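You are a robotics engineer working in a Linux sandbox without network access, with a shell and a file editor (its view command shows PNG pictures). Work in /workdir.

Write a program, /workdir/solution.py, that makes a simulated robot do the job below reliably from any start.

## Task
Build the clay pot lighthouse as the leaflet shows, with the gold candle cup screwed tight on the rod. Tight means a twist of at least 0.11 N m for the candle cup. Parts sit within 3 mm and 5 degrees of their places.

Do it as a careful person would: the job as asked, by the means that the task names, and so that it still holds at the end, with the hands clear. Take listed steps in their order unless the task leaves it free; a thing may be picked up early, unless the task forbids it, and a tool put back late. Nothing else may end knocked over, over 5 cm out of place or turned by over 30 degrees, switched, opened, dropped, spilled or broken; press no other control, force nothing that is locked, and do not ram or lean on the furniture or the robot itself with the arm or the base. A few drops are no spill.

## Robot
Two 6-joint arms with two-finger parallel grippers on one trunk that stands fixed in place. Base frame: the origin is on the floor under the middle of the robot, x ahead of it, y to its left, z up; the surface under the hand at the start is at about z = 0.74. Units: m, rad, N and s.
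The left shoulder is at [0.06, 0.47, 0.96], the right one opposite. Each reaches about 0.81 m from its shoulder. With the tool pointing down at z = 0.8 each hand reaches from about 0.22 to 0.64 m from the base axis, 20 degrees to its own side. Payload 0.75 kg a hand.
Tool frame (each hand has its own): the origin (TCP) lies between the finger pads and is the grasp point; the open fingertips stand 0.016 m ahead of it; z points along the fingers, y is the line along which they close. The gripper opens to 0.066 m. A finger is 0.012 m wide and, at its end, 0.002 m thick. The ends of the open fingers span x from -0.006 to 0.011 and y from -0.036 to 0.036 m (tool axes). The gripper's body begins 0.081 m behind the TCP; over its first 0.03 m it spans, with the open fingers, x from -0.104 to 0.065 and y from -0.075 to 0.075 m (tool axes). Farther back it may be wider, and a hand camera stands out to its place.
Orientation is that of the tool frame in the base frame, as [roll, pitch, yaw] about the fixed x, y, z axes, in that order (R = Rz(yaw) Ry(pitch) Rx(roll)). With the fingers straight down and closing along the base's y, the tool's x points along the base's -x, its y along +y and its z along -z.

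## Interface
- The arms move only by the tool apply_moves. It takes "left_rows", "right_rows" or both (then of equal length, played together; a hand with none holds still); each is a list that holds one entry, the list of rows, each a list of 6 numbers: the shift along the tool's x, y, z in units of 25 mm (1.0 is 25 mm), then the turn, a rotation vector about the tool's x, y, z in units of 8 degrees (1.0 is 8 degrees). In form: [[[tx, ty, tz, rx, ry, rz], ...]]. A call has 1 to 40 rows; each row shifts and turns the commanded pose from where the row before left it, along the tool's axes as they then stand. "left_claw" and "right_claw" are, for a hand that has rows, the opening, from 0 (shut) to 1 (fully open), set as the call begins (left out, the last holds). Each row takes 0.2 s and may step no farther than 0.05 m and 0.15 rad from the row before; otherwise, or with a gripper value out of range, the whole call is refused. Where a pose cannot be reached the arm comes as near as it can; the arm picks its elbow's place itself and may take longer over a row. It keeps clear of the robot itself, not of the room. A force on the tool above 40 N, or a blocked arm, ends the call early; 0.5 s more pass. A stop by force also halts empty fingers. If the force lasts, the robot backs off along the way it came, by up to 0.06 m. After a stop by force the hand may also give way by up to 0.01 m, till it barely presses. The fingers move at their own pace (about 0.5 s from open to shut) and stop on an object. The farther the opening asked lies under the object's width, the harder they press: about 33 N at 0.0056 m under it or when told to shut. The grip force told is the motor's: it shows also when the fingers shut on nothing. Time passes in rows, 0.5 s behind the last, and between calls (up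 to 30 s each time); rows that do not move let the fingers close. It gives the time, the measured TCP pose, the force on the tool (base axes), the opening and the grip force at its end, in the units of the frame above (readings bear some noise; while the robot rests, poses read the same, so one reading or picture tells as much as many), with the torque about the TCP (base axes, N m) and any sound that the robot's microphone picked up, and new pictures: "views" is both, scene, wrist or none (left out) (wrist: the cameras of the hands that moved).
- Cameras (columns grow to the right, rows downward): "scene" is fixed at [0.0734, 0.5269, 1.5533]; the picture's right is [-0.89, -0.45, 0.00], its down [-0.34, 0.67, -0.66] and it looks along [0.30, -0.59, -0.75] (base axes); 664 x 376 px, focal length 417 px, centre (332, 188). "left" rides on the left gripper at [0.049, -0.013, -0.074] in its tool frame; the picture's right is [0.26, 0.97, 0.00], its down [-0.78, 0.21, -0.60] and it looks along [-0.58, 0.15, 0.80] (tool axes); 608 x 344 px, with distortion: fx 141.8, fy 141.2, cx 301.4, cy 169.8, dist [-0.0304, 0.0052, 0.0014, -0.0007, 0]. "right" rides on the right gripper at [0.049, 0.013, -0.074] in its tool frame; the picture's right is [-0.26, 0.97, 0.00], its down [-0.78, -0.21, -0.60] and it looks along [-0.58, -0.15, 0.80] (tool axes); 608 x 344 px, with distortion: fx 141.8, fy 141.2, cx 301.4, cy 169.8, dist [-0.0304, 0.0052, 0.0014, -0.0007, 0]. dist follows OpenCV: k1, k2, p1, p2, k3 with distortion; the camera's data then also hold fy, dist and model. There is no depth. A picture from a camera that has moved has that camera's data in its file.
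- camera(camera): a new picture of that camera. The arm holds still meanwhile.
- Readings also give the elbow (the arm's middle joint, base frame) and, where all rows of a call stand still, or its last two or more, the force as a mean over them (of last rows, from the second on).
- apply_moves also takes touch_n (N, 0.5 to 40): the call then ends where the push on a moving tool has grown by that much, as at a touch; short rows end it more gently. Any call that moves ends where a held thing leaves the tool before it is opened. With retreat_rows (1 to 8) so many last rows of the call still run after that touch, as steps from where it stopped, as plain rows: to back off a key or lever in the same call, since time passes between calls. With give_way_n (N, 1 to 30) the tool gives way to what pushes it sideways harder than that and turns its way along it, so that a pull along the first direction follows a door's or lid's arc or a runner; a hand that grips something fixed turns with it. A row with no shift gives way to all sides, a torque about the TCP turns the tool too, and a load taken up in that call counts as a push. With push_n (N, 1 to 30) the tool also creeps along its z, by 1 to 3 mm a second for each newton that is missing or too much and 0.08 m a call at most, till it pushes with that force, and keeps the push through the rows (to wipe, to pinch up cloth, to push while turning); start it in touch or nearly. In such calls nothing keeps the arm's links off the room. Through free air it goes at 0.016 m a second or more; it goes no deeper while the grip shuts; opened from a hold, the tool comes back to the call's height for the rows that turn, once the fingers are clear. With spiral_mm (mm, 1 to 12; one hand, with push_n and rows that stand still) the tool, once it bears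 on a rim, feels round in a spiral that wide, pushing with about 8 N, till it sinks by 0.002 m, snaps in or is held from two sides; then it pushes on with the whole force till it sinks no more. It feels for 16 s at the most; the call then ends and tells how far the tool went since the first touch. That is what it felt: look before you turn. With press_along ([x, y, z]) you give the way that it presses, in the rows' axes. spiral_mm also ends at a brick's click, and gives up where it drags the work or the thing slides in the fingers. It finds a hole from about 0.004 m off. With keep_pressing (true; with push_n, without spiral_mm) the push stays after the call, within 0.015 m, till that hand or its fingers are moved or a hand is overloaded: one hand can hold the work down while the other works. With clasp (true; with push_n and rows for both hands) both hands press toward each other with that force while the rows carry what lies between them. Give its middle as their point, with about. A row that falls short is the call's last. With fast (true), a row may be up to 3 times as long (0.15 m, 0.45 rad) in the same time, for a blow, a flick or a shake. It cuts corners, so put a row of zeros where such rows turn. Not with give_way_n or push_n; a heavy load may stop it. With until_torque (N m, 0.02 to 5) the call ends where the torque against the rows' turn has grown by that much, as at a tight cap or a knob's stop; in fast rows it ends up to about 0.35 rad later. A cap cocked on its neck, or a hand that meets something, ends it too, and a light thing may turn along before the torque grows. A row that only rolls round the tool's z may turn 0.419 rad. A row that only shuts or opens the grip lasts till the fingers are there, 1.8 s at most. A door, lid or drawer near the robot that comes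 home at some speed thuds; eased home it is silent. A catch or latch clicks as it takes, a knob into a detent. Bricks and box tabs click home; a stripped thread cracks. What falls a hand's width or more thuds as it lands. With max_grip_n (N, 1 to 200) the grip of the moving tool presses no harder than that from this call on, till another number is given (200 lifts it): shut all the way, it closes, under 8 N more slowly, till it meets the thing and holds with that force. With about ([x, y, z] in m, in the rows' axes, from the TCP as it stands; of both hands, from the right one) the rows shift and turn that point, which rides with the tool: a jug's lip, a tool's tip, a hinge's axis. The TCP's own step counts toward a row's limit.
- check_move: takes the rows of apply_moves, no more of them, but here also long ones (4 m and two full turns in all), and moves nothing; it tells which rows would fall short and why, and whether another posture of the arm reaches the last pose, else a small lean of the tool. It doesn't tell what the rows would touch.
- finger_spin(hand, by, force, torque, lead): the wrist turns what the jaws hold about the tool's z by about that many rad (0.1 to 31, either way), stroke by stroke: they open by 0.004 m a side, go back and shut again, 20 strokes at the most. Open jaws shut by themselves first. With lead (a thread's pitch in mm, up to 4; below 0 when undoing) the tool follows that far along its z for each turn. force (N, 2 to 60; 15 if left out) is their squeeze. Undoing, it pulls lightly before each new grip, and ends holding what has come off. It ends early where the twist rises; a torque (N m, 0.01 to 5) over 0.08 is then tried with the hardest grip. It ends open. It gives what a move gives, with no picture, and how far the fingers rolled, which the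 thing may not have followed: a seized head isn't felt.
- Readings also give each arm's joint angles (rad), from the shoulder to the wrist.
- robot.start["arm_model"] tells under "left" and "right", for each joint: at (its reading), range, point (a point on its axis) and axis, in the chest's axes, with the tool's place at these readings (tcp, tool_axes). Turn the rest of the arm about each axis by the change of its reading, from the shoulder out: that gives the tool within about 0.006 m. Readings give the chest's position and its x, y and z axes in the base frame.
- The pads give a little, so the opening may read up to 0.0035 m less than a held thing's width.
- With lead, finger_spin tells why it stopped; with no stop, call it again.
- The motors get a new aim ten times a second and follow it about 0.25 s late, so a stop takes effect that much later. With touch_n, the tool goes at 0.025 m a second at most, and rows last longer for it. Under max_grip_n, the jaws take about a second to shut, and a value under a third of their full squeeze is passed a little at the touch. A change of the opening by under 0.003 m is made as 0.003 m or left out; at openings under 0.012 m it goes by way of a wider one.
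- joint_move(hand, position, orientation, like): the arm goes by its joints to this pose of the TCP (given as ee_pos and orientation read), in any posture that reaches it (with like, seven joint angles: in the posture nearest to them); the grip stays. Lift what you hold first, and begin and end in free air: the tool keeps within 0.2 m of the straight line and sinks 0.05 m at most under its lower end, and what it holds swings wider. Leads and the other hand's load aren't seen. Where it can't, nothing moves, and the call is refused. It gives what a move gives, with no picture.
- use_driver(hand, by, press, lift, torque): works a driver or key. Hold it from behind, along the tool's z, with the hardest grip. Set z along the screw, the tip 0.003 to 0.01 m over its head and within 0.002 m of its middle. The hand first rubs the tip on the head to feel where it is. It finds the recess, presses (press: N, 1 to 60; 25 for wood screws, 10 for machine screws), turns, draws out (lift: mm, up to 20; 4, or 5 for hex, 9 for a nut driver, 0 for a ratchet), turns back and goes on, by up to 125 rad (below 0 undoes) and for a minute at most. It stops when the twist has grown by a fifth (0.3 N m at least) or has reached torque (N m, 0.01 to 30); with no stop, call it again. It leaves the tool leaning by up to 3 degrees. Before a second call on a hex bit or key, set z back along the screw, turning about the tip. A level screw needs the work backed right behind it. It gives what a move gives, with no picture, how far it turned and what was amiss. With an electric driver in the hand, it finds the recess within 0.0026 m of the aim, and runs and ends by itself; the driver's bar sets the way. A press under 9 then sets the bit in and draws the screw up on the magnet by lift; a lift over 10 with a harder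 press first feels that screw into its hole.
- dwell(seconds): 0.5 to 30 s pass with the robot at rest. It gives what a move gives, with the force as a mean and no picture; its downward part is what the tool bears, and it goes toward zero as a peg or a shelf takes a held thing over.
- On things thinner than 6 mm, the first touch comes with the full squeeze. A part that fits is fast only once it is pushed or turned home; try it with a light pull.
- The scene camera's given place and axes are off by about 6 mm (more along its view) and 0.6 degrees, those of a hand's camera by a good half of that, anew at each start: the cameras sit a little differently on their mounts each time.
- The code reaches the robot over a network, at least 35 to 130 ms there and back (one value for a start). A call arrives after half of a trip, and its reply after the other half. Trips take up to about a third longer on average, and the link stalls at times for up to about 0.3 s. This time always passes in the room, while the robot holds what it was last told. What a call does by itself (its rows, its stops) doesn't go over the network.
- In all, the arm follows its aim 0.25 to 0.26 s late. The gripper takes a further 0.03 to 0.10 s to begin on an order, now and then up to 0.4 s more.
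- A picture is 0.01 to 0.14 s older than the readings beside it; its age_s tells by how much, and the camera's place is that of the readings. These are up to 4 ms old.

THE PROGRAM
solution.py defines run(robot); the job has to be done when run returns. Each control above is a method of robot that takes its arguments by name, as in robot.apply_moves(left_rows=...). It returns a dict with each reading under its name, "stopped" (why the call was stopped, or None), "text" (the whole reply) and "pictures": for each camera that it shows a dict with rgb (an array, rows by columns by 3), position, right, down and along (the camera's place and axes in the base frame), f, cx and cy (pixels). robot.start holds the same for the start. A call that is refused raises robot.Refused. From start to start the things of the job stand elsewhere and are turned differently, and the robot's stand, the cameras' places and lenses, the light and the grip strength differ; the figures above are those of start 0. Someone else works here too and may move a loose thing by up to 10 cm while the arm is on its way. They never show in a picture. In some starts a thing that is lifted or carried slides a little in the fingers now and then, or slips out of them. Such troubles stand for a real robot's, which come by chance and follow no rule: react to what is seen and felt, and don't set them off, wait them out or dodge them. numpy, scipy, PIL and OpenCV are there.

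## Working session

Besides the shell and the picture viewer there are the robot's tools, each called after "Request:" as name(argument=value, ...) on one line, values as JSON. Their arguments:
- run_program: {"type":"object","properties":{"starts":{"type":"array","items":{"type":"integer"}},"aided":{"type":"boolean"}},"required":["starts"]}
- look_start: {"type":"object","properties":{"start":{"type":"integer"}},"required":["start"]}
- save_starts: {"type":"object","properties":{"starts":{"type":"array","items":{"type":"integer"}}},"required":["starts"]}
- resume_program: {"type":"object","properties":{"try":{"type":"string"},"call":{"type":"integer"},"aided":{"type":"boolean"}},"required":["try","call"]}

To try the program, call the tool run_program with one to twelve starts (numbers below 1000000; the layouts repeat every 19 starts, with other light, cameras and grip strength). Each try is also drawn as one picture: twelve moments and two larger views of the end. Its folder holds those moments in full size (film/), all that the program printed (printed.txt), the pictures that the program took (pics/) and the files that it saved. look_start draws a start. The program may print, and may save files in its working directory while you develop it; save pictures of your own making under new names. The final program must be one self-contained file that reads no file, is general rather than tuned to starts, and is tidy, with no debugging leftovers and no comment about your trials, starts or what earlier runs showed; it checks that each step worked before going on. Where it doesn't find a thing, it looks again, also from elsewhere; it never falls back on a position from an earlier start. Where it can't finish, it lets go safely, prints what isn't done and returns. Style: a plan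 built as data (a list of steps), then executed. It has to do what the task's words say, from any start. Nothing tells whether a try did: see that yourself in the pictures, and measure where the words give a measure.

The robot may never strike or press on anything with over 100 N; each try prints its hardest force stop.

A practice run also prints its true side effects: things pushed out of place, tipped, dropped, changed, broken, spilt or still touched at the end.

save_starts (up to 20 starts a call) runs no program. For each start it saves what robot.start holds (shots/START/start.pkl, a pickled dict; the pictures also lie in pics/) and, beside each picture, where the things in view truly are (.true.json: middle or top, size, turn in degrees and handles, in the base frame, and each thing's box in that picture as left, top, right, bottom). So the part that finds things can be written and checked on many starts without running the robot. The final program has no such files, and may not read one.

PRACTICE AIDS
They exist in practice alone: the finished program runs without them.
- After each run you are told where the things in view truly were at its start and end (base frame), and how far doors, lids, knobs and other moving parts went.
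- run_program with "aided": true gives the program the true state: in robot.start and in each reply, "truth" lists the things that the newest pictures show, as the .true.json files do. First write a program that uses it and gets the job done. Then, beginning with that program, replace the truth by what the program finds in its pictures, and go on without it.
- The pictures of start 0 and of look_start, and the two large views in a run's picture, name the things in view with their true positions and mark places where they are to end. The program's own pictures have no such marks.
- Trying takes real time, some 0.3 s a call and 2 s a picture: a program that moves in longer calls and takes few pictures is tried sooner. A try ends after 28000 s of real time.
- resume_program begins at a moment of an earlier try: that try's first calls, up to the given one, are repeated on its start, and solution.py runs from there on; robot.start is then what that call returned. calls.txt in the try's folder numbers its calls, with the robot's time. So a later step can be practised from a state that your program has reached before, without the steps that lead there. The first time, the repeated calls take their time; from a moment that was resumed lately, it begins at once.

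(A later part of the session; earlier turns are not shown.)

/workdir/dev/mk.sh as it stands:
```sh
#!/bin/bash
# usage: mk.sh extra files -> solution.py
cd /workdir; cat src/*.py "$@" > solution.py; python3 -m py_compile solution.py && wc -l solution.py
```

```bash
cd /workdir; dev/mk.sh; cp -r src tmp/src_v9; cat src/a_geom.py src/b_parts.py src/c_arm.py src/d_view.py
```

```text
2302 solution.py
"""Builds the clay pot lighthouse with two arms and their hand cameras."""
import contextlib
import itertools
from collections import Counter
from dataclasses import dataclass

import cv2
import numpy as np
from scipy.sparse.csgraph import dijkstra
from scipy.spatial.distance import cdist
from scipy.spatial.transform import Rotation

MM = 1e-3
DEG = np.pi / 180
UP = np.array([0.0, 0.0, 1.0])


# ---------------------------------------------------------------- geometry

def unit(v):
    return v / np.maximum(np.linalg.norm(v, axis=-1, keepdims=True), 1e-12)


def length(v):
    return float(np.linalg.norm(v))


def distances(points, p):
    """How far points lie from another as seen from above."""
    return np.linalg.norm((points - p)[..., :2], axis=-1)


def rot(w):
    return cv2.Rodrigues(np.asarray(w, float))[0]


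def rotvec(R):
    return Rotation.from_matrix(R).as_rotvec()


def rot_y(a):
    c, s = np.cos(a), np.sin(a)
    return np.array([[c, 0, s], [0, 1, 0], [-s, 0, c]])


def rot_z(a):
    c, s = np.cos(a), np.sin(a)
    return np.array([[c, -s, 0], [s, c, 0], [0, 0, 1]])


def skew(v):
    return np.array([[0, -v[2], v[1]], [v[2], 0, -v[0]], [-v[1], v[0], 0]])


def angle(a, b):
    return float(np.arccos(np.clip(unit(a) @ unit(b), -1, 1)))


def swing(a, b):
    """The shortest rotation that turns direction a into direction b."""
    return rot(unit(np.cross(a, b)) * angle(a, b))


def across(axis):
    """Two unit vectors square to the axis and to each other."""
    u = unit(np.cross(axis, [0, 1.0, 0] if abs(axis[1]) < 0.9 else [1.0, 0, 0]))
    return u, np.cross(axis, u)


def heading(azimuth):
    return np.array([np.cos(azimuth), np.sin(azimuth), 0.0])


def tilted(tilt, way):
    """The axis that leans from the vertical by that much that way."""
    return np.cos(tilt) * UP + np.sin(tilt) * way


def tool_axes(azimuth, lean):
    """Tool pointing down, leaning ahead along the azimuth, its camera trailing."""
    return rot_z(azimuth) @ rot_y(-lean) @ np.diag([-1.0, 1.0, -1.0])


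@dataclass
class Pose:
    p: np.ndarray
    R: np.ndarray

    def __call__(self, points):
        return np.asarray(points) @ self.R.T + self.p

    def __matmul__(self, other):
        return Pose(self(other.p), self.R @ other.R)

    def inverse(self):
        return Pose(-self.R.T @ self.p, self.R.T)

    def shifted(self, d):
        return Pose(self.p + d, self.R)

    def nudged(self, twist):
        return Pose(self.p + twist[:3], rot(twist[3:6]) @ self.R)

    def to(self, other):
        """The twist that leads from this pose to the other."""
        return np.r_[other.p - self.p, rotvec(other.R @ self.R.T)]

    @property
    def axis(self):
        return self.R[:, 2]


def upright(p, axis=UP):
    return Pose(np.array(p, float), swing(UP, axis) if axis @ UP > -0.999 else rot_y(np.pi))


def carry_over(lever):
    """Turns a twist about one point into the same twist about a point that lever away."""
    return np.block([[np.eye(3), -skew(lever)], [np.zeros((3, 3)), np.eye(3)]])


# ---------------------------------------------------------------- the parts

def circles(rings, count):
    return np.array([r * heading(a) + z * UP for r, z in rings for a in np.arange(count) * 2 * np.pi / count])


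class Shape:
    """A solid of revolution, given by its profile (radius, height) in mm. Its plain corners
    show no edge; its posts (radius, from, to) are cylinders that enclose it."""

    def __init__(self, paint, profile, plain=(), posts=None):
        self.paint = paint
        self.profile = np.array(profile, float) * MM
        self.radius, self.height = self.profile.max(0)
        self.posts = np.array(posts) * MM if posts else [(self.radius, 0, self.height)]
        self.hull = circles([(radius, z) for radius, *ends in self.posts for z in ends], 12)
        self.rings = [i for i, (r, _) in enumerate(profile)
                      if r > 0 and i not in plain and profile.index(profile[i]) == i]
        # The corners of the convex body without a thin rod, and the tilts at which it can lie on a side.
        solid = np.array([point for point in profile if point[0] > 3.2], np.float32)
        corners = cv2.convexHull(solid)[:, 0] * MM
        self.body = circles(corners, 20)
        self.side_tilts = [np.arctan2(dz, dr) for dr, dz in np.roll(corners, -1, 0) - corners if dz > 6 * MM]

    def resting(self, spot, axis):
        """The pose with that axis in which the body lies on a spot."""
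        pose = upright([0, 0, 0], axis)
        body = pose(self.body)
        return pose.shifted(spot - np.r_[body.mean(0)[:2], body[:, 2].min()])

    def overturned(self, pose):
        return Pose(pose([0, 0, self.height]), pose.R @ rot_y(np.pi))

    def hides(self, pose, points, eye, skin=0.4 * MM):
        """Which of the lines from the points to the eye run through the surface."""
        far = np.linalg.norm(eye - points, axis=1)[:, None]
        way, start = (eye - points) / far, points - pose.p
        z, dz = (start @ pose.axis)[:, None], (way @ pose.axis)[:, None]
        ss = (start * start).sum(1)[:, None] - z * z
        sw = (start * way).sum(1)[:, None] - z * dz
        ww = 1 - dz * dz
        (r0, z0), (r1, z1) = self.profile[:-1].T, self.profile[1:].T
        flat = abs(z1 - z0) < 1e-5
        t = (z0[flat] - z) / np.where(abs(dz) < 1e-9, 1e-9, dz)
        rr = ss + 2 * t * sw + t * t * ww
        hit = ((t > skin) & (t < far) & ((rr - r0[flat] ** 2) * (rr - r1[flat] ** 2) < 0)).any(1)
        r0, z0, r1, z1 = r0[~flat], z0[~flat], r1[~flat], z1[~flat]
        slope = (r1 - r0) / (z1 - z0)
        r = r0 + slope * (z - z0)
        a, b, c = ww - (slope * dz) ** 2, sw - r * slope * dz, ss - r * r
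        a = np.where(abs(a) < 1e-9, 1e-9, a)
        disc = b * b - a * c
        for sign in (-1, 1):
            t = (sign * np.sqrt(np.maximum(disc, 0)) - b) / a
            h = z + t * dz
            hit |= ((disc > 1e-9 * abs(a)) & (t > skin) & (t < far) & ((h - z0) * (h - z1) < 0)).any(1)
        return hit

    def outline(self, pose, eye, step):
        """Points and tangents of the rings and side lines that show from the eye,
        and for each the side on which it borders the background (0: on neither)."""
        axis, e = pose.axis, eye - pose.p
        ez = e @ axis
        off = max(length(e - ez * axis), 1e-6)
        u = unit(e - ez * axis) if off > 1e-5 else across(axis)[0]
        v = np.cross(axis, u)
        points, tangents = [], []
        for r, z in self.profile[self.rings]:
            n = int(np.clip(2 * np.pi * r / step, 8, 140))
            a = (np.arange(n)[:, None] + 0.5) * 2 * np.pi / n
            points.append(pose.p + z * axis + r * (np.cos(a) * u + np.sin(a) * v))
            tangents.append(np.cos(a) * v - np.sin(a) * u)
        for (r0, z0), (r1, z1) in zip(self.profile[:-1], self.profile[1:]):
            if z1 - z0 < 1.5 * MM:
                continue
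            slope = (r1 - r0) / (z1 - z0)
            c = (r0 + slope * (ez - z0)) / off
            if abs(c) < 0.98:
                n = int(np.clip((z1 - z0) * off / length(e) / step, 1, 50))
                t = (np.arange(n)[:, None] + 0.5) / n
                for sign in (1, -1):
                    out = c * u + sign * np.sqrt(1 - c * c) * v
                    points.append(pose.p + (z0 + t * (z1 - z0)) * axis + (r0 + t * (r1 - r0)) * out)
                    tangents.append(np.tile(unit(axis + slope * out), (n, 1)))
        points, tangents = np.vstack(points), np.vstack(tangents)
        shown = ~self.hides(pose, points, eye)
        points, tangents = points[shown], tangents[shown]
        ray = unit(points - eye)
        side = unit(np.cross(ray, tangents)) * 0.2 * step
        behind = points + 0.2 * ray
        covered = self.hides(pose, np.vstack([behind + side, behind - side]), eye).reshape(2, -1)
        return points, tangents, covered[1].astype(int) - covered[0].astype(int)


def pot(paint, foot, collar, shoulder, top, height):
    return Shape(paint, [(0, 0), (foot, 0), (collar, 11.3), (shoulder, 11.3), (top, height), (4, height),
                         (4, height - 3), (0, height - 3)], plain=(3, 6))


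SHAPES = {
    "base": Shape("white", [(0, 0), (59.3, 0), (57.4, 19), (2.95, 19), (2.95, 161.7), (0, 161.7)], plain=(3,),
                  posts=[(60, 0, 20), (6, 20, 162)]),
    "red": pot("red", 32.4, 32.8, 31.4, 22.7, 56.1),
    "white": pot("white", 28.8, 29.4, 26.7, 19.3, 48),
    "blue": pot("blue", 25.5, 25.9, 23.3, 16, 40.2),
    "saucer": Shape("dark", [(3.5, 0), (29.9, 0), (29.9, 11.7), (28, 11.7), (28, 3), (3.5, 3), (3.5, 0)],
                    plain=(0, 3, 4)),
    "cup": Shape("yellow", [(0, 0), (12, 0), (12, 13), (21.45, 13), (21.45, 23.3), (20.1, 23.3), (20.1, 16.5),
                            (0, 16.5)], plain=(2, 5, 6)),
    "candle": Shape("white", [(0, 0), (18.7, 0), (18.7, 16.8), (2, 16.8), (4, 21.5), (3, 27), (0, 33)],
                    plain=(3, 4, 5), posts=[(19, 0, 17), (4, 17, 33)]),
    "tube": Shape("yellow", [(23.4, 0), (25.45, 0), (25.45, 61.2), (23.4, 61.2), (23.4, 0)], plain=(0, 3)),
    "roof": Shape("dark", [(0, 0), (20, 0), (20, 9.8), (30.2, 9.8), (4.2, 26.2), (8.5, 28.2), (8.5, 38.2), (4.5, 42),
                           (0, 42)], plain=(2, 4, 7), posts=[(30, 0, 14), (20, 14, 21), (9, 21, 42)]),
}


# ---------------------------------------------------------------- the arms

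ELBOW_OFFSET, UPPER_ARM, FOREARM, HAND = 0.0596, 0.3, 0.3, 0.2
JOINT_LOW = np.array([-3.0, -1.7, 0.36, -1.6, 0.28, -2.95])
JOINT_HIGH = np.array([3.0, 1.18, 2.95, 1.6, 2.12, 2.95])
JOINT_PACE = np.array([1.5, 1.5, 1.2, 1, 1, 0.8])
FULL_OPENING = 0.066
FINGERTIPS = np.array([2.5, 0, 16]) * MM
# How far the arm may differ from its readings: joint zeros, place and tilt of the
# shoulder, place and tilt of the tool, sag of shoulder, elbow and wrist.
FLAW_SIGMA = np.array([0.02, 0.015, 0.02, 0.05, 0.035, 0.04, 0.004, 0.004, 0.003, 0.006, 0.006,
                       0.001, 0.001, 0.001, 0.004, 0.004, 0.01, 0.01, 0.01])
# Straight edges of a finger: (x, outward from the pad, z) of both ends, in the tool's frame.
FINGER_EDGES = np.array([[(-1.61, 0.14, 15), (-23.91, 6.19, -48)], [(-1.5, 0, 16.17), (7.5, 0, 16.6)],
                         [(8.76, 2.88, 15), (16.52, 18.05, -22)]]) * MM
FINGER_HULLS = [np.array(h) * MM for h in (
    [(-2, 0, 16.5), (8.5, 0, 16.5), (-2, 2.5, 16.5), (8.5, 2.5, 16.5),
     (-27, 6, -56), (26, 6, -56), (-27, 32, -56), (24, 32, -56)],
    [(-27, 6, -52), (-27, 34, -52), (24, 5, -38), (24, 28, -38), (34, 6, -52), (34, 32, -52),
     (34, 6, -60), (34, 34, -60), (-27, 6, -81), (-27, 36, -81), (24, 6, -81), (24, 36, -81)])]
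HAND_HULLS = [np.array(list(itertools.product(*box))) * MM for box in (
    [(-104, 65), (-75, 75), (-81, -125)], [(-40, 60), (-40, 40), (-125, -240)])]


class Halt(Exception):
    """A step cannot go on as it is."""


class Blocked(Halt):
    """An arm has not moved, as it has no free way or place."""


def read_pose(reply, name):
    return Pose(np.array(reply[name + "_ee_pos"], float),
                Rotation.from_euler("xyz", reply[name + "_orientation"]).as_matrix())


def joint_line(start, end, step):
    n = int(np.max(abs(end - start) * JOINT_PACE) / step) + 1
    return [start + (end - start) * (k + 1) / n for k in range(n)]


class Arm:
    """Kinematics of one arm, as read and as calibrated, and what it was last told."""

    def __init__(self, name, start):
        self.name = name
        self.sign = 1 if name == "right" else -1
        self.shoulder = np.array(start["chest position"]) + start["arm_model"][name]["point"][1]
        self.flaws = np.zeros(len(FLAW_SIGMA))
        self.aim, self.adrift = read_pose(start, name), False
        self.slack = self.burden = 0.0
        self.take(start)
        self.mount = self.aim.inverse() @ camera_pose(start["pictures"][name])

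    def take(self, reply):
        self.q = self.inverse(read_pose(reply, self.name))
        self.joints = list(reply[self.name + "_joint angles"])
        self.width = reply[self.name + "_width"]
        self.twist = reply[self.name + "_moment"][2]

    def command(self):
        return self.inverse(self.aim)

    def lag(self, q, way):
        """By how much each joint trails its command while it goes that way (0: while it is relaxed).
        The shoulder's slack is this arm's own share, its burden what a heavy load adds when raised."""
        upper, fore, hand = np.sin([q[1] + 0.2, q[1] + q[2], q[1] + q[2] + q[4]])
        reach = (upper + fore) / 2 + hand / 6
        shoulder = 0.025 - 0.049 * reach + self.slack + self.burden * (0.7 - 0.3 * way[1])
        droop = np.array([0, shoulder, 0, 0, -0.02 * hand, 0])
        friction = np.array([0.003, 0.013 + 0.009 * reach, 0.011, 0.004, 0.005, 0.004])
        return droop + way * friction

    def chain(self, q):
        """Elbow, wrist and tool as the motors tell them."""
        R = rot_z(self.sign * q[0]) @ rot_y(q[1])
        elbow = self.shoulder + R @ [ELBOW_OFFSET, 0, UPPER_ARM]
        R = R @ rot_y(q[2])
        wrist = elbow + FOREARM * R[:, 2]
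        R = R @ rot_z(self.sign * q[3]) @ rot_y(q[4]) @ rot_z(self.sign * q[5])
        return elbow, wrist, Pose(wrist + HAND * R[:, 2], R)

    def forward(self, q):
        return self.chain(q)[2]

    def inverse(self, pose):
        """Joint angles for a pose as read; beyond reach, those of the stretched arm."""
        w = pose.p - HAND * pose.axis - self.shoulder
        upper, kink = np.hypot(ELBOW_OFFSET, UPPER_ARM), np.arctan2(ELBOW_OFFSET, UPPER_ARM)
        bend = np.arccos(np.clip((w @ w - upper ** 2 - FOREARM ** 2) / (2 * upper * FOREARM), -1, 1))
        pan = np.arctan2(w[1], w[0])
        lift = (np.arctan2(np.hypot(w[0], w[1]), w[2]) - kink
                - np.arctan2(FOREARM * np.sin(bend), upper + FOREARM * np.cos(bend)))
        M = (rot_z(pan) @ rot_y(lift + bend + kink)).T @ pose.R
        return np.array([self.sign * pan, lift, bend + kink, self.sign * np.arctan2(M[1, 2], M[0, 2]),
                         np.arccos(np.clip(M[2, 2], -1, 1)), self.sign * np.arctan2(M[2, 1], -M[2, 0])])

    def true_pose(self, q=None, flaws=None):
        """Where the tool is at these readings, by the calibration."""
        q = self.q if q is None else q
        f = self.flaws if flaws is None else flaws
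        fore = q[1] + q[2]
        sag = f[16:19] * np.sin([q[1], fore, fore + q[4]])
        tool = self.forward(q + f[:6] + [0, sag[0], sag[1], 0, sag[2], 0])
        tilt = rot([f[9], f[10], 0])
        stand = Pose(self.shoulder + f[6:9] - tilt @ self.shoulder, tilt)
        return stand @ tool @ Pose(f[11:14], rot([f[14], f[15], 0]))

    def flange(self):
        """The tool's frame about whose z the wrist truly rolls."""
        return self.true_pose(flaws=np.r_[self.flaws[:11], np.zeros(5), self.flaws[16:]])

    def point_jacobian(self, point):
        """How the joints move a point of the room that rides with the hand."""
        local = self.true_pose().inverse()(point)
        return np.array([(self.true_pose(self.q + d)(local) - point) / 1e-5 for d in np.eye(6) * 1e-5]).T

    def flaw_jacobian(self, q=None):
        here = self.true_pose(q)
        return np.array([here.to(self.true_pose(q, self.flaws + d)) / 1e-5
                         for d in np.eye(len(self.flaws)) * 1e-5]).T

    def solve(self, pose):
        """The readings at which the tool truly has this pose, or None."""
        plain = self.inverse(pose)
        if np.any((plain < JOINT_LOW - 0.16) | (plain > JOINT_HIGH + 0.16)):
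            return None
        q = plain - self.flaws[:6]
        for _ in range(4):
            q = q + plain - self.inverse(self.true_pose(q))
        fits = np.all((q > JOINT_LOW) & (q < JOINT_HIGH))
        return q if fits and length(self.true_pose(q).p - pose.p) < 0.2 * MM else None

    def line(self, goal, step):
        """The readings along the tool's straight way to a pose, or None."""
        start = self.true_pose()
        twist = start.to(goal)
        n = int(max(length(twist[:3]) / step, length(twist[3:]) / (5 * step))) + 1
        path = [self.solve(start.nudged(twist * (k + 1) / n)) for k in range(n)]
        return None if any(q is None for q in path) else path

    def bearing(self, p):
        return float(np.arctan2(p[1] - self.shoulder[1], p[0] - self.shoulder[0]))

    def finger_hulls(self, width=None):
        half = [0, (self.width if width is None else width) / 2, 0]
        return [(hull + half) * [1, side, 1] for side in (1, -1) for hull in FINGER_HULLS]

    def body_hulls(self):
        """Corners of boxes around the hand and the links, in the base frame."""
        elbow, wrist, _ = self.chain(self.q)
        cube = np.array(list(itertools.product((-0.04, 0.04), repeat=3)))
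        links = [np.vstack([a + cube, b + cube]) for a, b in ((self.shoulder, elbow), (elbow, wrist))]
        return [self.true_pose()(hull) for hull in HAND_HULLS] + links


# ---------------------------------------------------------------- pictures

USUAL_SWELL = np.array([-0.28, 0, 0])


def camera_pose(picture):
    u, _, v = np.linalg.svd(np.array([picture["right"], picture["down"], picture["along"]], float).T)
    return Pose(np.array(picture["position"], float), u @ v)


def filled(mask):
    """A mask with its holes filled, such as the glare within a rim."""
    rims = cv2.findContours(mask.astype(np.uint8), cv2.RETR_EXTERNAL, cv2.CHAIN_APPROX_SIMPLE)[0]
    return cv2.drawContours(np.zeros(mask.shape, np.uint8), rims, -1, 1, cv2.FILLED) > 0


class View:
    """A picture with its lens, its camera's pose and a mask of what the hands cover."""

    def __init__(self, picture, pose=None):
        self.pose = camera_pose(picture) if pose is None else pose
        self.raw = np.asarray(picture["rgb"], np.float32)
        self.image = cv2.GaussianBlur(255 * (self.raw / 255) ** 1.7, (0, 0), 0.6)
        self.focal = np.array([picture["f"], picture.get("fy", picture["f"])], float)
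        self.centre = np.array([picture["cx"], picture["cy"]], float)
        self.dist = np.array(picture.get("dist", np.zeros(5)), float)
        self.mask = np.zeros(self.raw.shape[:2], np.uint8)
        colour = cv2.GaussianBlur(self.raw, (0, 0), 0.7) + 10
        self.level = colour[..., 1] - 10
        self.redness, self.blueness = np.log(colour[..., 0] / colour[..., 1]), np.log(colour[..., 2] / colour[..., 1])

    def painted(self, paint):
        """Masks of the pixels of one colour, from a lenient reading of it to a strict one."""
        red, blue, level = self.redness, self.blueness, self.level
        grey = (red > -0.17) & (red < 0.25) & (blue < 0.14)
        return {"red": lambda: [(red > t) & (blue > -0.45) for t in (0.3, 0.55)],
                "blue": lambda: [blue > t for t in (0.06, 0.18)],
                "yellow": lambda: [(blue < -t) & (red < 0.5) for t in (0.24, 0.34, 0.48, 0.75)]
                + [filled((blue < -t) & (red > -0.05)) for t in (0.13, 0.2)],
                "white": lambda: [grey & (level > 130) & (blue > -t) for t in (0.24, 0.17, 0.12, 0.08, 0.04)],
                "dark": lambda: [grey & (blue > -0.25) & (level < t) for t in (190, 150, 115)],
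                "green": lambda: [(red < -0.17) & (blue < 0.02)]}[paint]()

    def silhouette(self, points):
        """The mask of the convex body with these corners."""
        mask = np.zeros_like(self.mask)
        if self.depth(points).min() > 0.01:
            cv2.fillConvexPoly(mask, cv2.convexHull(np.round(self.project(points) * 8).astype(np.int32)), 1, shift=3)
        return mask

    def depth(self, points):
        return (points - self.pose.p) @ self.pose.axis

    def project(self, points):
        local = (points - self.pose.p) @ self.pose.R
        xy = local[..., :2] / np.maximum(local[..., 2:], 1e-4)
        xy /= np.maximum(np.linalg.norm(xy, axis=-1, keepdims=True) / 4, 1)
        x, y = xy[..., 0], xy[..., 1]
        k1, k2, p1, p2, k3 = self.dist
        rr = x * x + y * y
        gain = 1 + rr * (k1 + rr * (k2 + rr * k3))
        return np.stack([x * gain + 2 * p1 * x * y + p2 * (rr + 2 * x * x),
                         y * gain + 2 * p2 * x * y + p1 * (rr + 2 * y * y)], -1) * self.focal + self.centre

    def rays(self, pixels):
        lens = np.array([[self.focal[0], 0, self.centre[0]], [0, self.focal[1], self.centre[1]], [0, 0, 1]])
        xy = cv2.undistortPoints(np.asarray(pixels, float).reshape(-1, 1, 2), lens, self.dist)[:, 0]
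        return unit(np.c_[xy, np.ones(len(xy))]) @ self.pose.R.T

    def pixel_size(self, point):
        """Metres that a pixel spans at a point."""
        return max(self.depth(point), 0.5 * length(point - self.pose.p)) / self.focal[0]

    def cover(self, corners, margin=2):
        """Masks the convex body with these corners."""
        pairs = np.array(list(itertools.combinations(corners, 2)))
        points = (pairs[:, :1] + np.linspace(0, 1, 9)[:, None] * (pairs[:, 1:] - pairs[:, :1])).reshape(-1, 3)
        points = points[self.depth(points) > 4 * MM]
        if len(points) > 2:
            hull = cv2.convexHull(np.round(self.project(points)).astype(np.int32))
            cv2.fillConvexPoly(self.mask, hull, 1)
            cv2.polylines(self.mask, [hull], True, 1, 2 * margin + 1)

    def clear(self, pixels):
        rows, cols = self.mask.shape
        x, y = pixels[..., 0], pixels[..., 1]
        inside = (x > 2) & (x < cols - 3) & (y > 2) & (y < rows - 3)
        return inside & (self.mask[np.clip(y + 0.5, 0, rows - 1).astype(int),
                                   np.clip(x + 0.5, 0, cols - 1).astype(int)] == 0)

    def sample(self, pixels, image=None):
        grid = pixels.reshape(len(pixels), -1, 2).astype(np.float32)
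        values = cv2.remap(self.image if image is None else image, grid, None, cv2.INTER_LINEAR,
                           borderMode=cv2.BORDER_REPLICATE)
        return values.reshape(*pixels.shape[:-1], -1)

    def edge_frames(self, points, tangents):
        """Pixels and normals of edge points, and how far a shift of each moves it along its normal."""
        steps = np.concatenate([tangents[None], np.tile(np.eye(3)[:, None], (1, len(points), 1))]) * 1e-5
        pixels = self.project(points)
        moved = (self.project(points + steps) - pixels) / 1e-5
        normals = unit(moved[0])[:, ::-1] * [-1, 1]
        return pixels, normals, (moved[1:] * normals).sum(2).T

    def edges_near(self, pixels, normals, reach):
        """Offsets and contrasts of the edges that cross each normal within reach pixels."""
        s = np.arange(-reach - 1, reach + 1.01, 0.5)
        along = normals[:, ::-1] * [1, -1]
        grid = (pixels[:, None, None] + s[:, None, None] * normals[:, None, None]
                + np.array([-1.3, 0, 1.3])[:, None] * along[:, None, None])
        colour = self.sample(grid).mean(2)
        change = colour[:, 2:] - colour[:, :-2]
        g = np.linalg.norm(change - 0.5 * change.mean(2, keepdims=True), axis=2)
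        before, mid, after = g[:, :-2], g[:, 1:-1], g[:, 2:]
        offsets = s[2:-2] + 0.25 * (before - after) / np.minimum(before - 2 * mid + after, -1e-6)
        peak = (mid >= before) & (mid > after)
        return np.where(peak, offsets, 0), np.where(peak, mid, 0)


def align(rows, offsets, contrast, weight, info, pull, widths):
    """Fits linear rows to the edges found, under a Gaussian prior, narrowing the tolerance.
    Gives the step, and each row's matched offset and share."""
    x = np.zeros(rows.shape[1])
    strength = contrast ** 2 / (contrast ** 2 + 6.0 ** 2) * np.sqrt(contrast / (contrast.max(1, keepdims=True) + 1e-6))
    for width in widths:
        odds = strength * np.exp(-0.5 * ((offsets - (rows @ x)[:, None]) / width) ** 2)
        total = odds.sum(1) + 1e-9
        target = (odds * offsets).sum(1) / total
        share = total / (total + 0.12)
        w = weight * share / max(width, 0.5) ** 2
        x = np.linalg.solve(rows.T @ (rows * w[:, None]) + info, rows.T @ (w * target) + pull)
    return x, target, share


@dataclass
class Sighting:
    """What one picture tells about the pose of one thing; support is the share of its rim that
    met an edge, detail how closely all its lines did."""
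    pose: Pose
    info: np.ndarray
    pull: np.ndarray
    support: float
    detail: float


def visible_outline(view, shape, pose, blockers, spacing=2.0):
    middle = pose([0, 0, shape.height / 2])
    points, tangents, side = shape.outline(pose, view.pose.p, spacing * view.pixel_size(middle))
    keep = view.clear(view.project(points)) & (view.depth(points) > 0.02)
    for other, other_pose in blockers:
        if keep.any():
            keep[keep] = ~other.hides(other_pose, points[keep], view.pose.p)
    return points[keep], tangents[keep], side[keep]


def fit_outline(view, shape, start, prior, cov, blockers, reaches=(5, 3, 2, 2)):
    """Lays a shape's outline on the picture's edges. The last three unknowns take up
    the blur's swelling and a common shift of the edges."""
    pose, extra = start, USUAL_SWELL
    info = np.zeros((9, 9))
    info[:6, :6], info[6:, 6:] = np.linalg.inv(cov), np.diag([0.15 ** -2, 0.1 ** -2, 0.1 ** -2])
    for reach in reaches:
        points, tangents, side = visible_outline(view, shape, pose, blockers)
        if np.count_nonzero(side) < 10:
            return None
        pixels, normals, gain = view.edge_frames(points, tangents)
        offsets, contrast = view.edges_near(pixels, normals, reach)
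        rows = np.c_[gain, np.cross(points - pose.p, gain), side, normals]
        offsets = offsets - (rows[:, 6:] @ extra)[:, None]
        weight = np.where(side == 0, 0.4, 1.0)
        widths = np.geomspace(reach / 2, max(reach / 5, 0.5), 4)
        x, target, share = align(rows, offsets, contrast, weight, info,
                                 info @ np.r_[pose.to(prior), USUAL_SWELL - extra], widths)
        pose, extra = pose.nudged(x), extra + x[6:]
    error = target - rows @ x
    w = weight * share / 0.5 ** 2
    H, g = rows.T @ (rows * w[:, None]), rows.T @ (w * error)
    H[6:, 6:] += info[6:, 6:]
    g[6:] += info[6:, 6:] @ (USUAL_SWELL - extra)
    drop = H[:6, 6:] @ np.linalg.inv(H[6:, 6:])
    met = (share > 0.6) & (abs(error) < 0.8)
    return Sighting(pose, H[:6, :6] - drop @ H[6:, :6], g[:6] - drop @ g[6:], met[side != 0].mean(),
                    np.mean(share * np.exp(-2 * error ** 2)))


def best_shift(view, shape, pose, cov, blockers):
    """Slides the outline over the picture, as far as the pose is in doubt, to where it meets most edges."""
    points, tangents, side = visible_outline(view, shape, pose, blockers, 3.0)
    if np.count_nonzero(side) < 8:
        return pose
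    middle = points.mean(0)
    axes = np.array(across(unit(middle - view.pose.p)))
    lateral = axes @ carry_over(middle - pose.p)[:3]
    spread = lateral @ cov @ lateral.T
    size = view.pixel_size(middle)
    span = min(3 * np.sqrt(np.linalg.eigvalsh(spread)[1]), 24 * size)
    if span < 2.5 * size:
        return pose
    ticks = np.linspace(-span, span, 2 * int(span / size / 1.5) + 3)
    grid = np.stack(np.meshgrid(ticks, ticks), -1).reshape(-1, 2)
    _, normals, _ = view.edge_frames(points, tangents)
    pixels = view.project(points + (grid @ axes)[:, None])
    along = normals[:, ::-1] * [1, -1]
    cross, parallel = (np.linalg.norm(view.sample(pixels + 1.5 * d) - view.sample(pixels - 1.5 * d), axis=2)
                       for d in (normals, along))
    score = np.where(view.clear(pixels), (cross - parallel) / (cross + parallel + 20), 0.15)
    score = np.average(score, axis=1, weights=np.where(side == 0, 0.4, 1.0))
    doubt = ((grid @ np.linalg.inv(spread)) * grid).sum(1)
    return pose.shifted(grid[np.argmax(score - 0.008 * doubt)] @ axes)


def calibrate_mount(arm, pictures):
    """Finds the camera's true place on the hand from the edges of the open fingers."""
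    share = [(i, (k + 0.5) / n) for i, n in enumerate((24, 4, 16)) for k in range(n)]
    one = np.array([FINGER_EDGES[i, 0] + t * (FINGER_EDGES[i, 1] - FINGER_EDGES[i, 0]) for i, t in share])
    ways = unit(np.array([FINGER_EDGES[i, 1] - FINGER_EDGES[i, 0] for i, _ in share]))
    mirror = np.array([1, -1, 1])
    one = one + [0, arm.width / 2, 0]
    points, tangents = np.vstack([one, one * mirror]), np.vstack([ways, ways * mirror])
    core = np.array([3 * MM, arm.width / 2 + 4 * MM, -10 * MM])
    cores = np.repeat([core, core * mirror], len(one), 0)
    weight = np.tile([3.0 if i == 1 else 1.0 for i, _ in share], 2)
    given = arm.mount
    views = [View(picture, given) for picture in pictures]
    for view in views:
        view.image = cv2.GaussianBlur(view.raw, (0, 0), 0.6)
    pixels, normals, _ = views[0].edge_frames(points, tangents)
    normals = normals * np.sign(((pixels - views[0].project(cores)) * normals).sum(1))[:, None]
    shifts = np.stack(np.meshgrid(*[np.arange(-12, 12.1, 1.2) * MM] * 3), -1).reshape(-1, 3)
    pixels = views[0].project(points - shifts[:, None])
    score = 0
    for view in views:
        light = np.log(cv2.GaussianBlur(view.image.max(2), (0, 0), 1.0) + 20)
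        step = view.sample(pixels + 1.5 * normals, light) - view.sample(pixels - 1.5 * normals, light)
        score = score + np.minimum(step[..., 0], 0.6) @ weight
    mount = given.shifted(shifts[np.argmax(score)])
    info = np.diag(np.repeat([0.004, 0.004], 3) ** -2.0)
    for reach in (4, 3, 2, 2):
        found = []
        for view in views:
            view.pose = mount
            pixels, normals, gain = view.edge_frames(points, tangents)
            found.append((-np.c_[gain, np.cross(points - mount.p, gain)], *view.edges_near(pixels, normals, reach)))
        rows, offsets, contrast = (np.vstack(column) for column in zip(*found))
        x, _, _ = align(rows, offsets, contrast, 2.0, info, info @ mount.to(given), np.geomspace(reach / 2, 0.5, 4))
        mount = mount.nudged(x)
    arm.mount = mount
```

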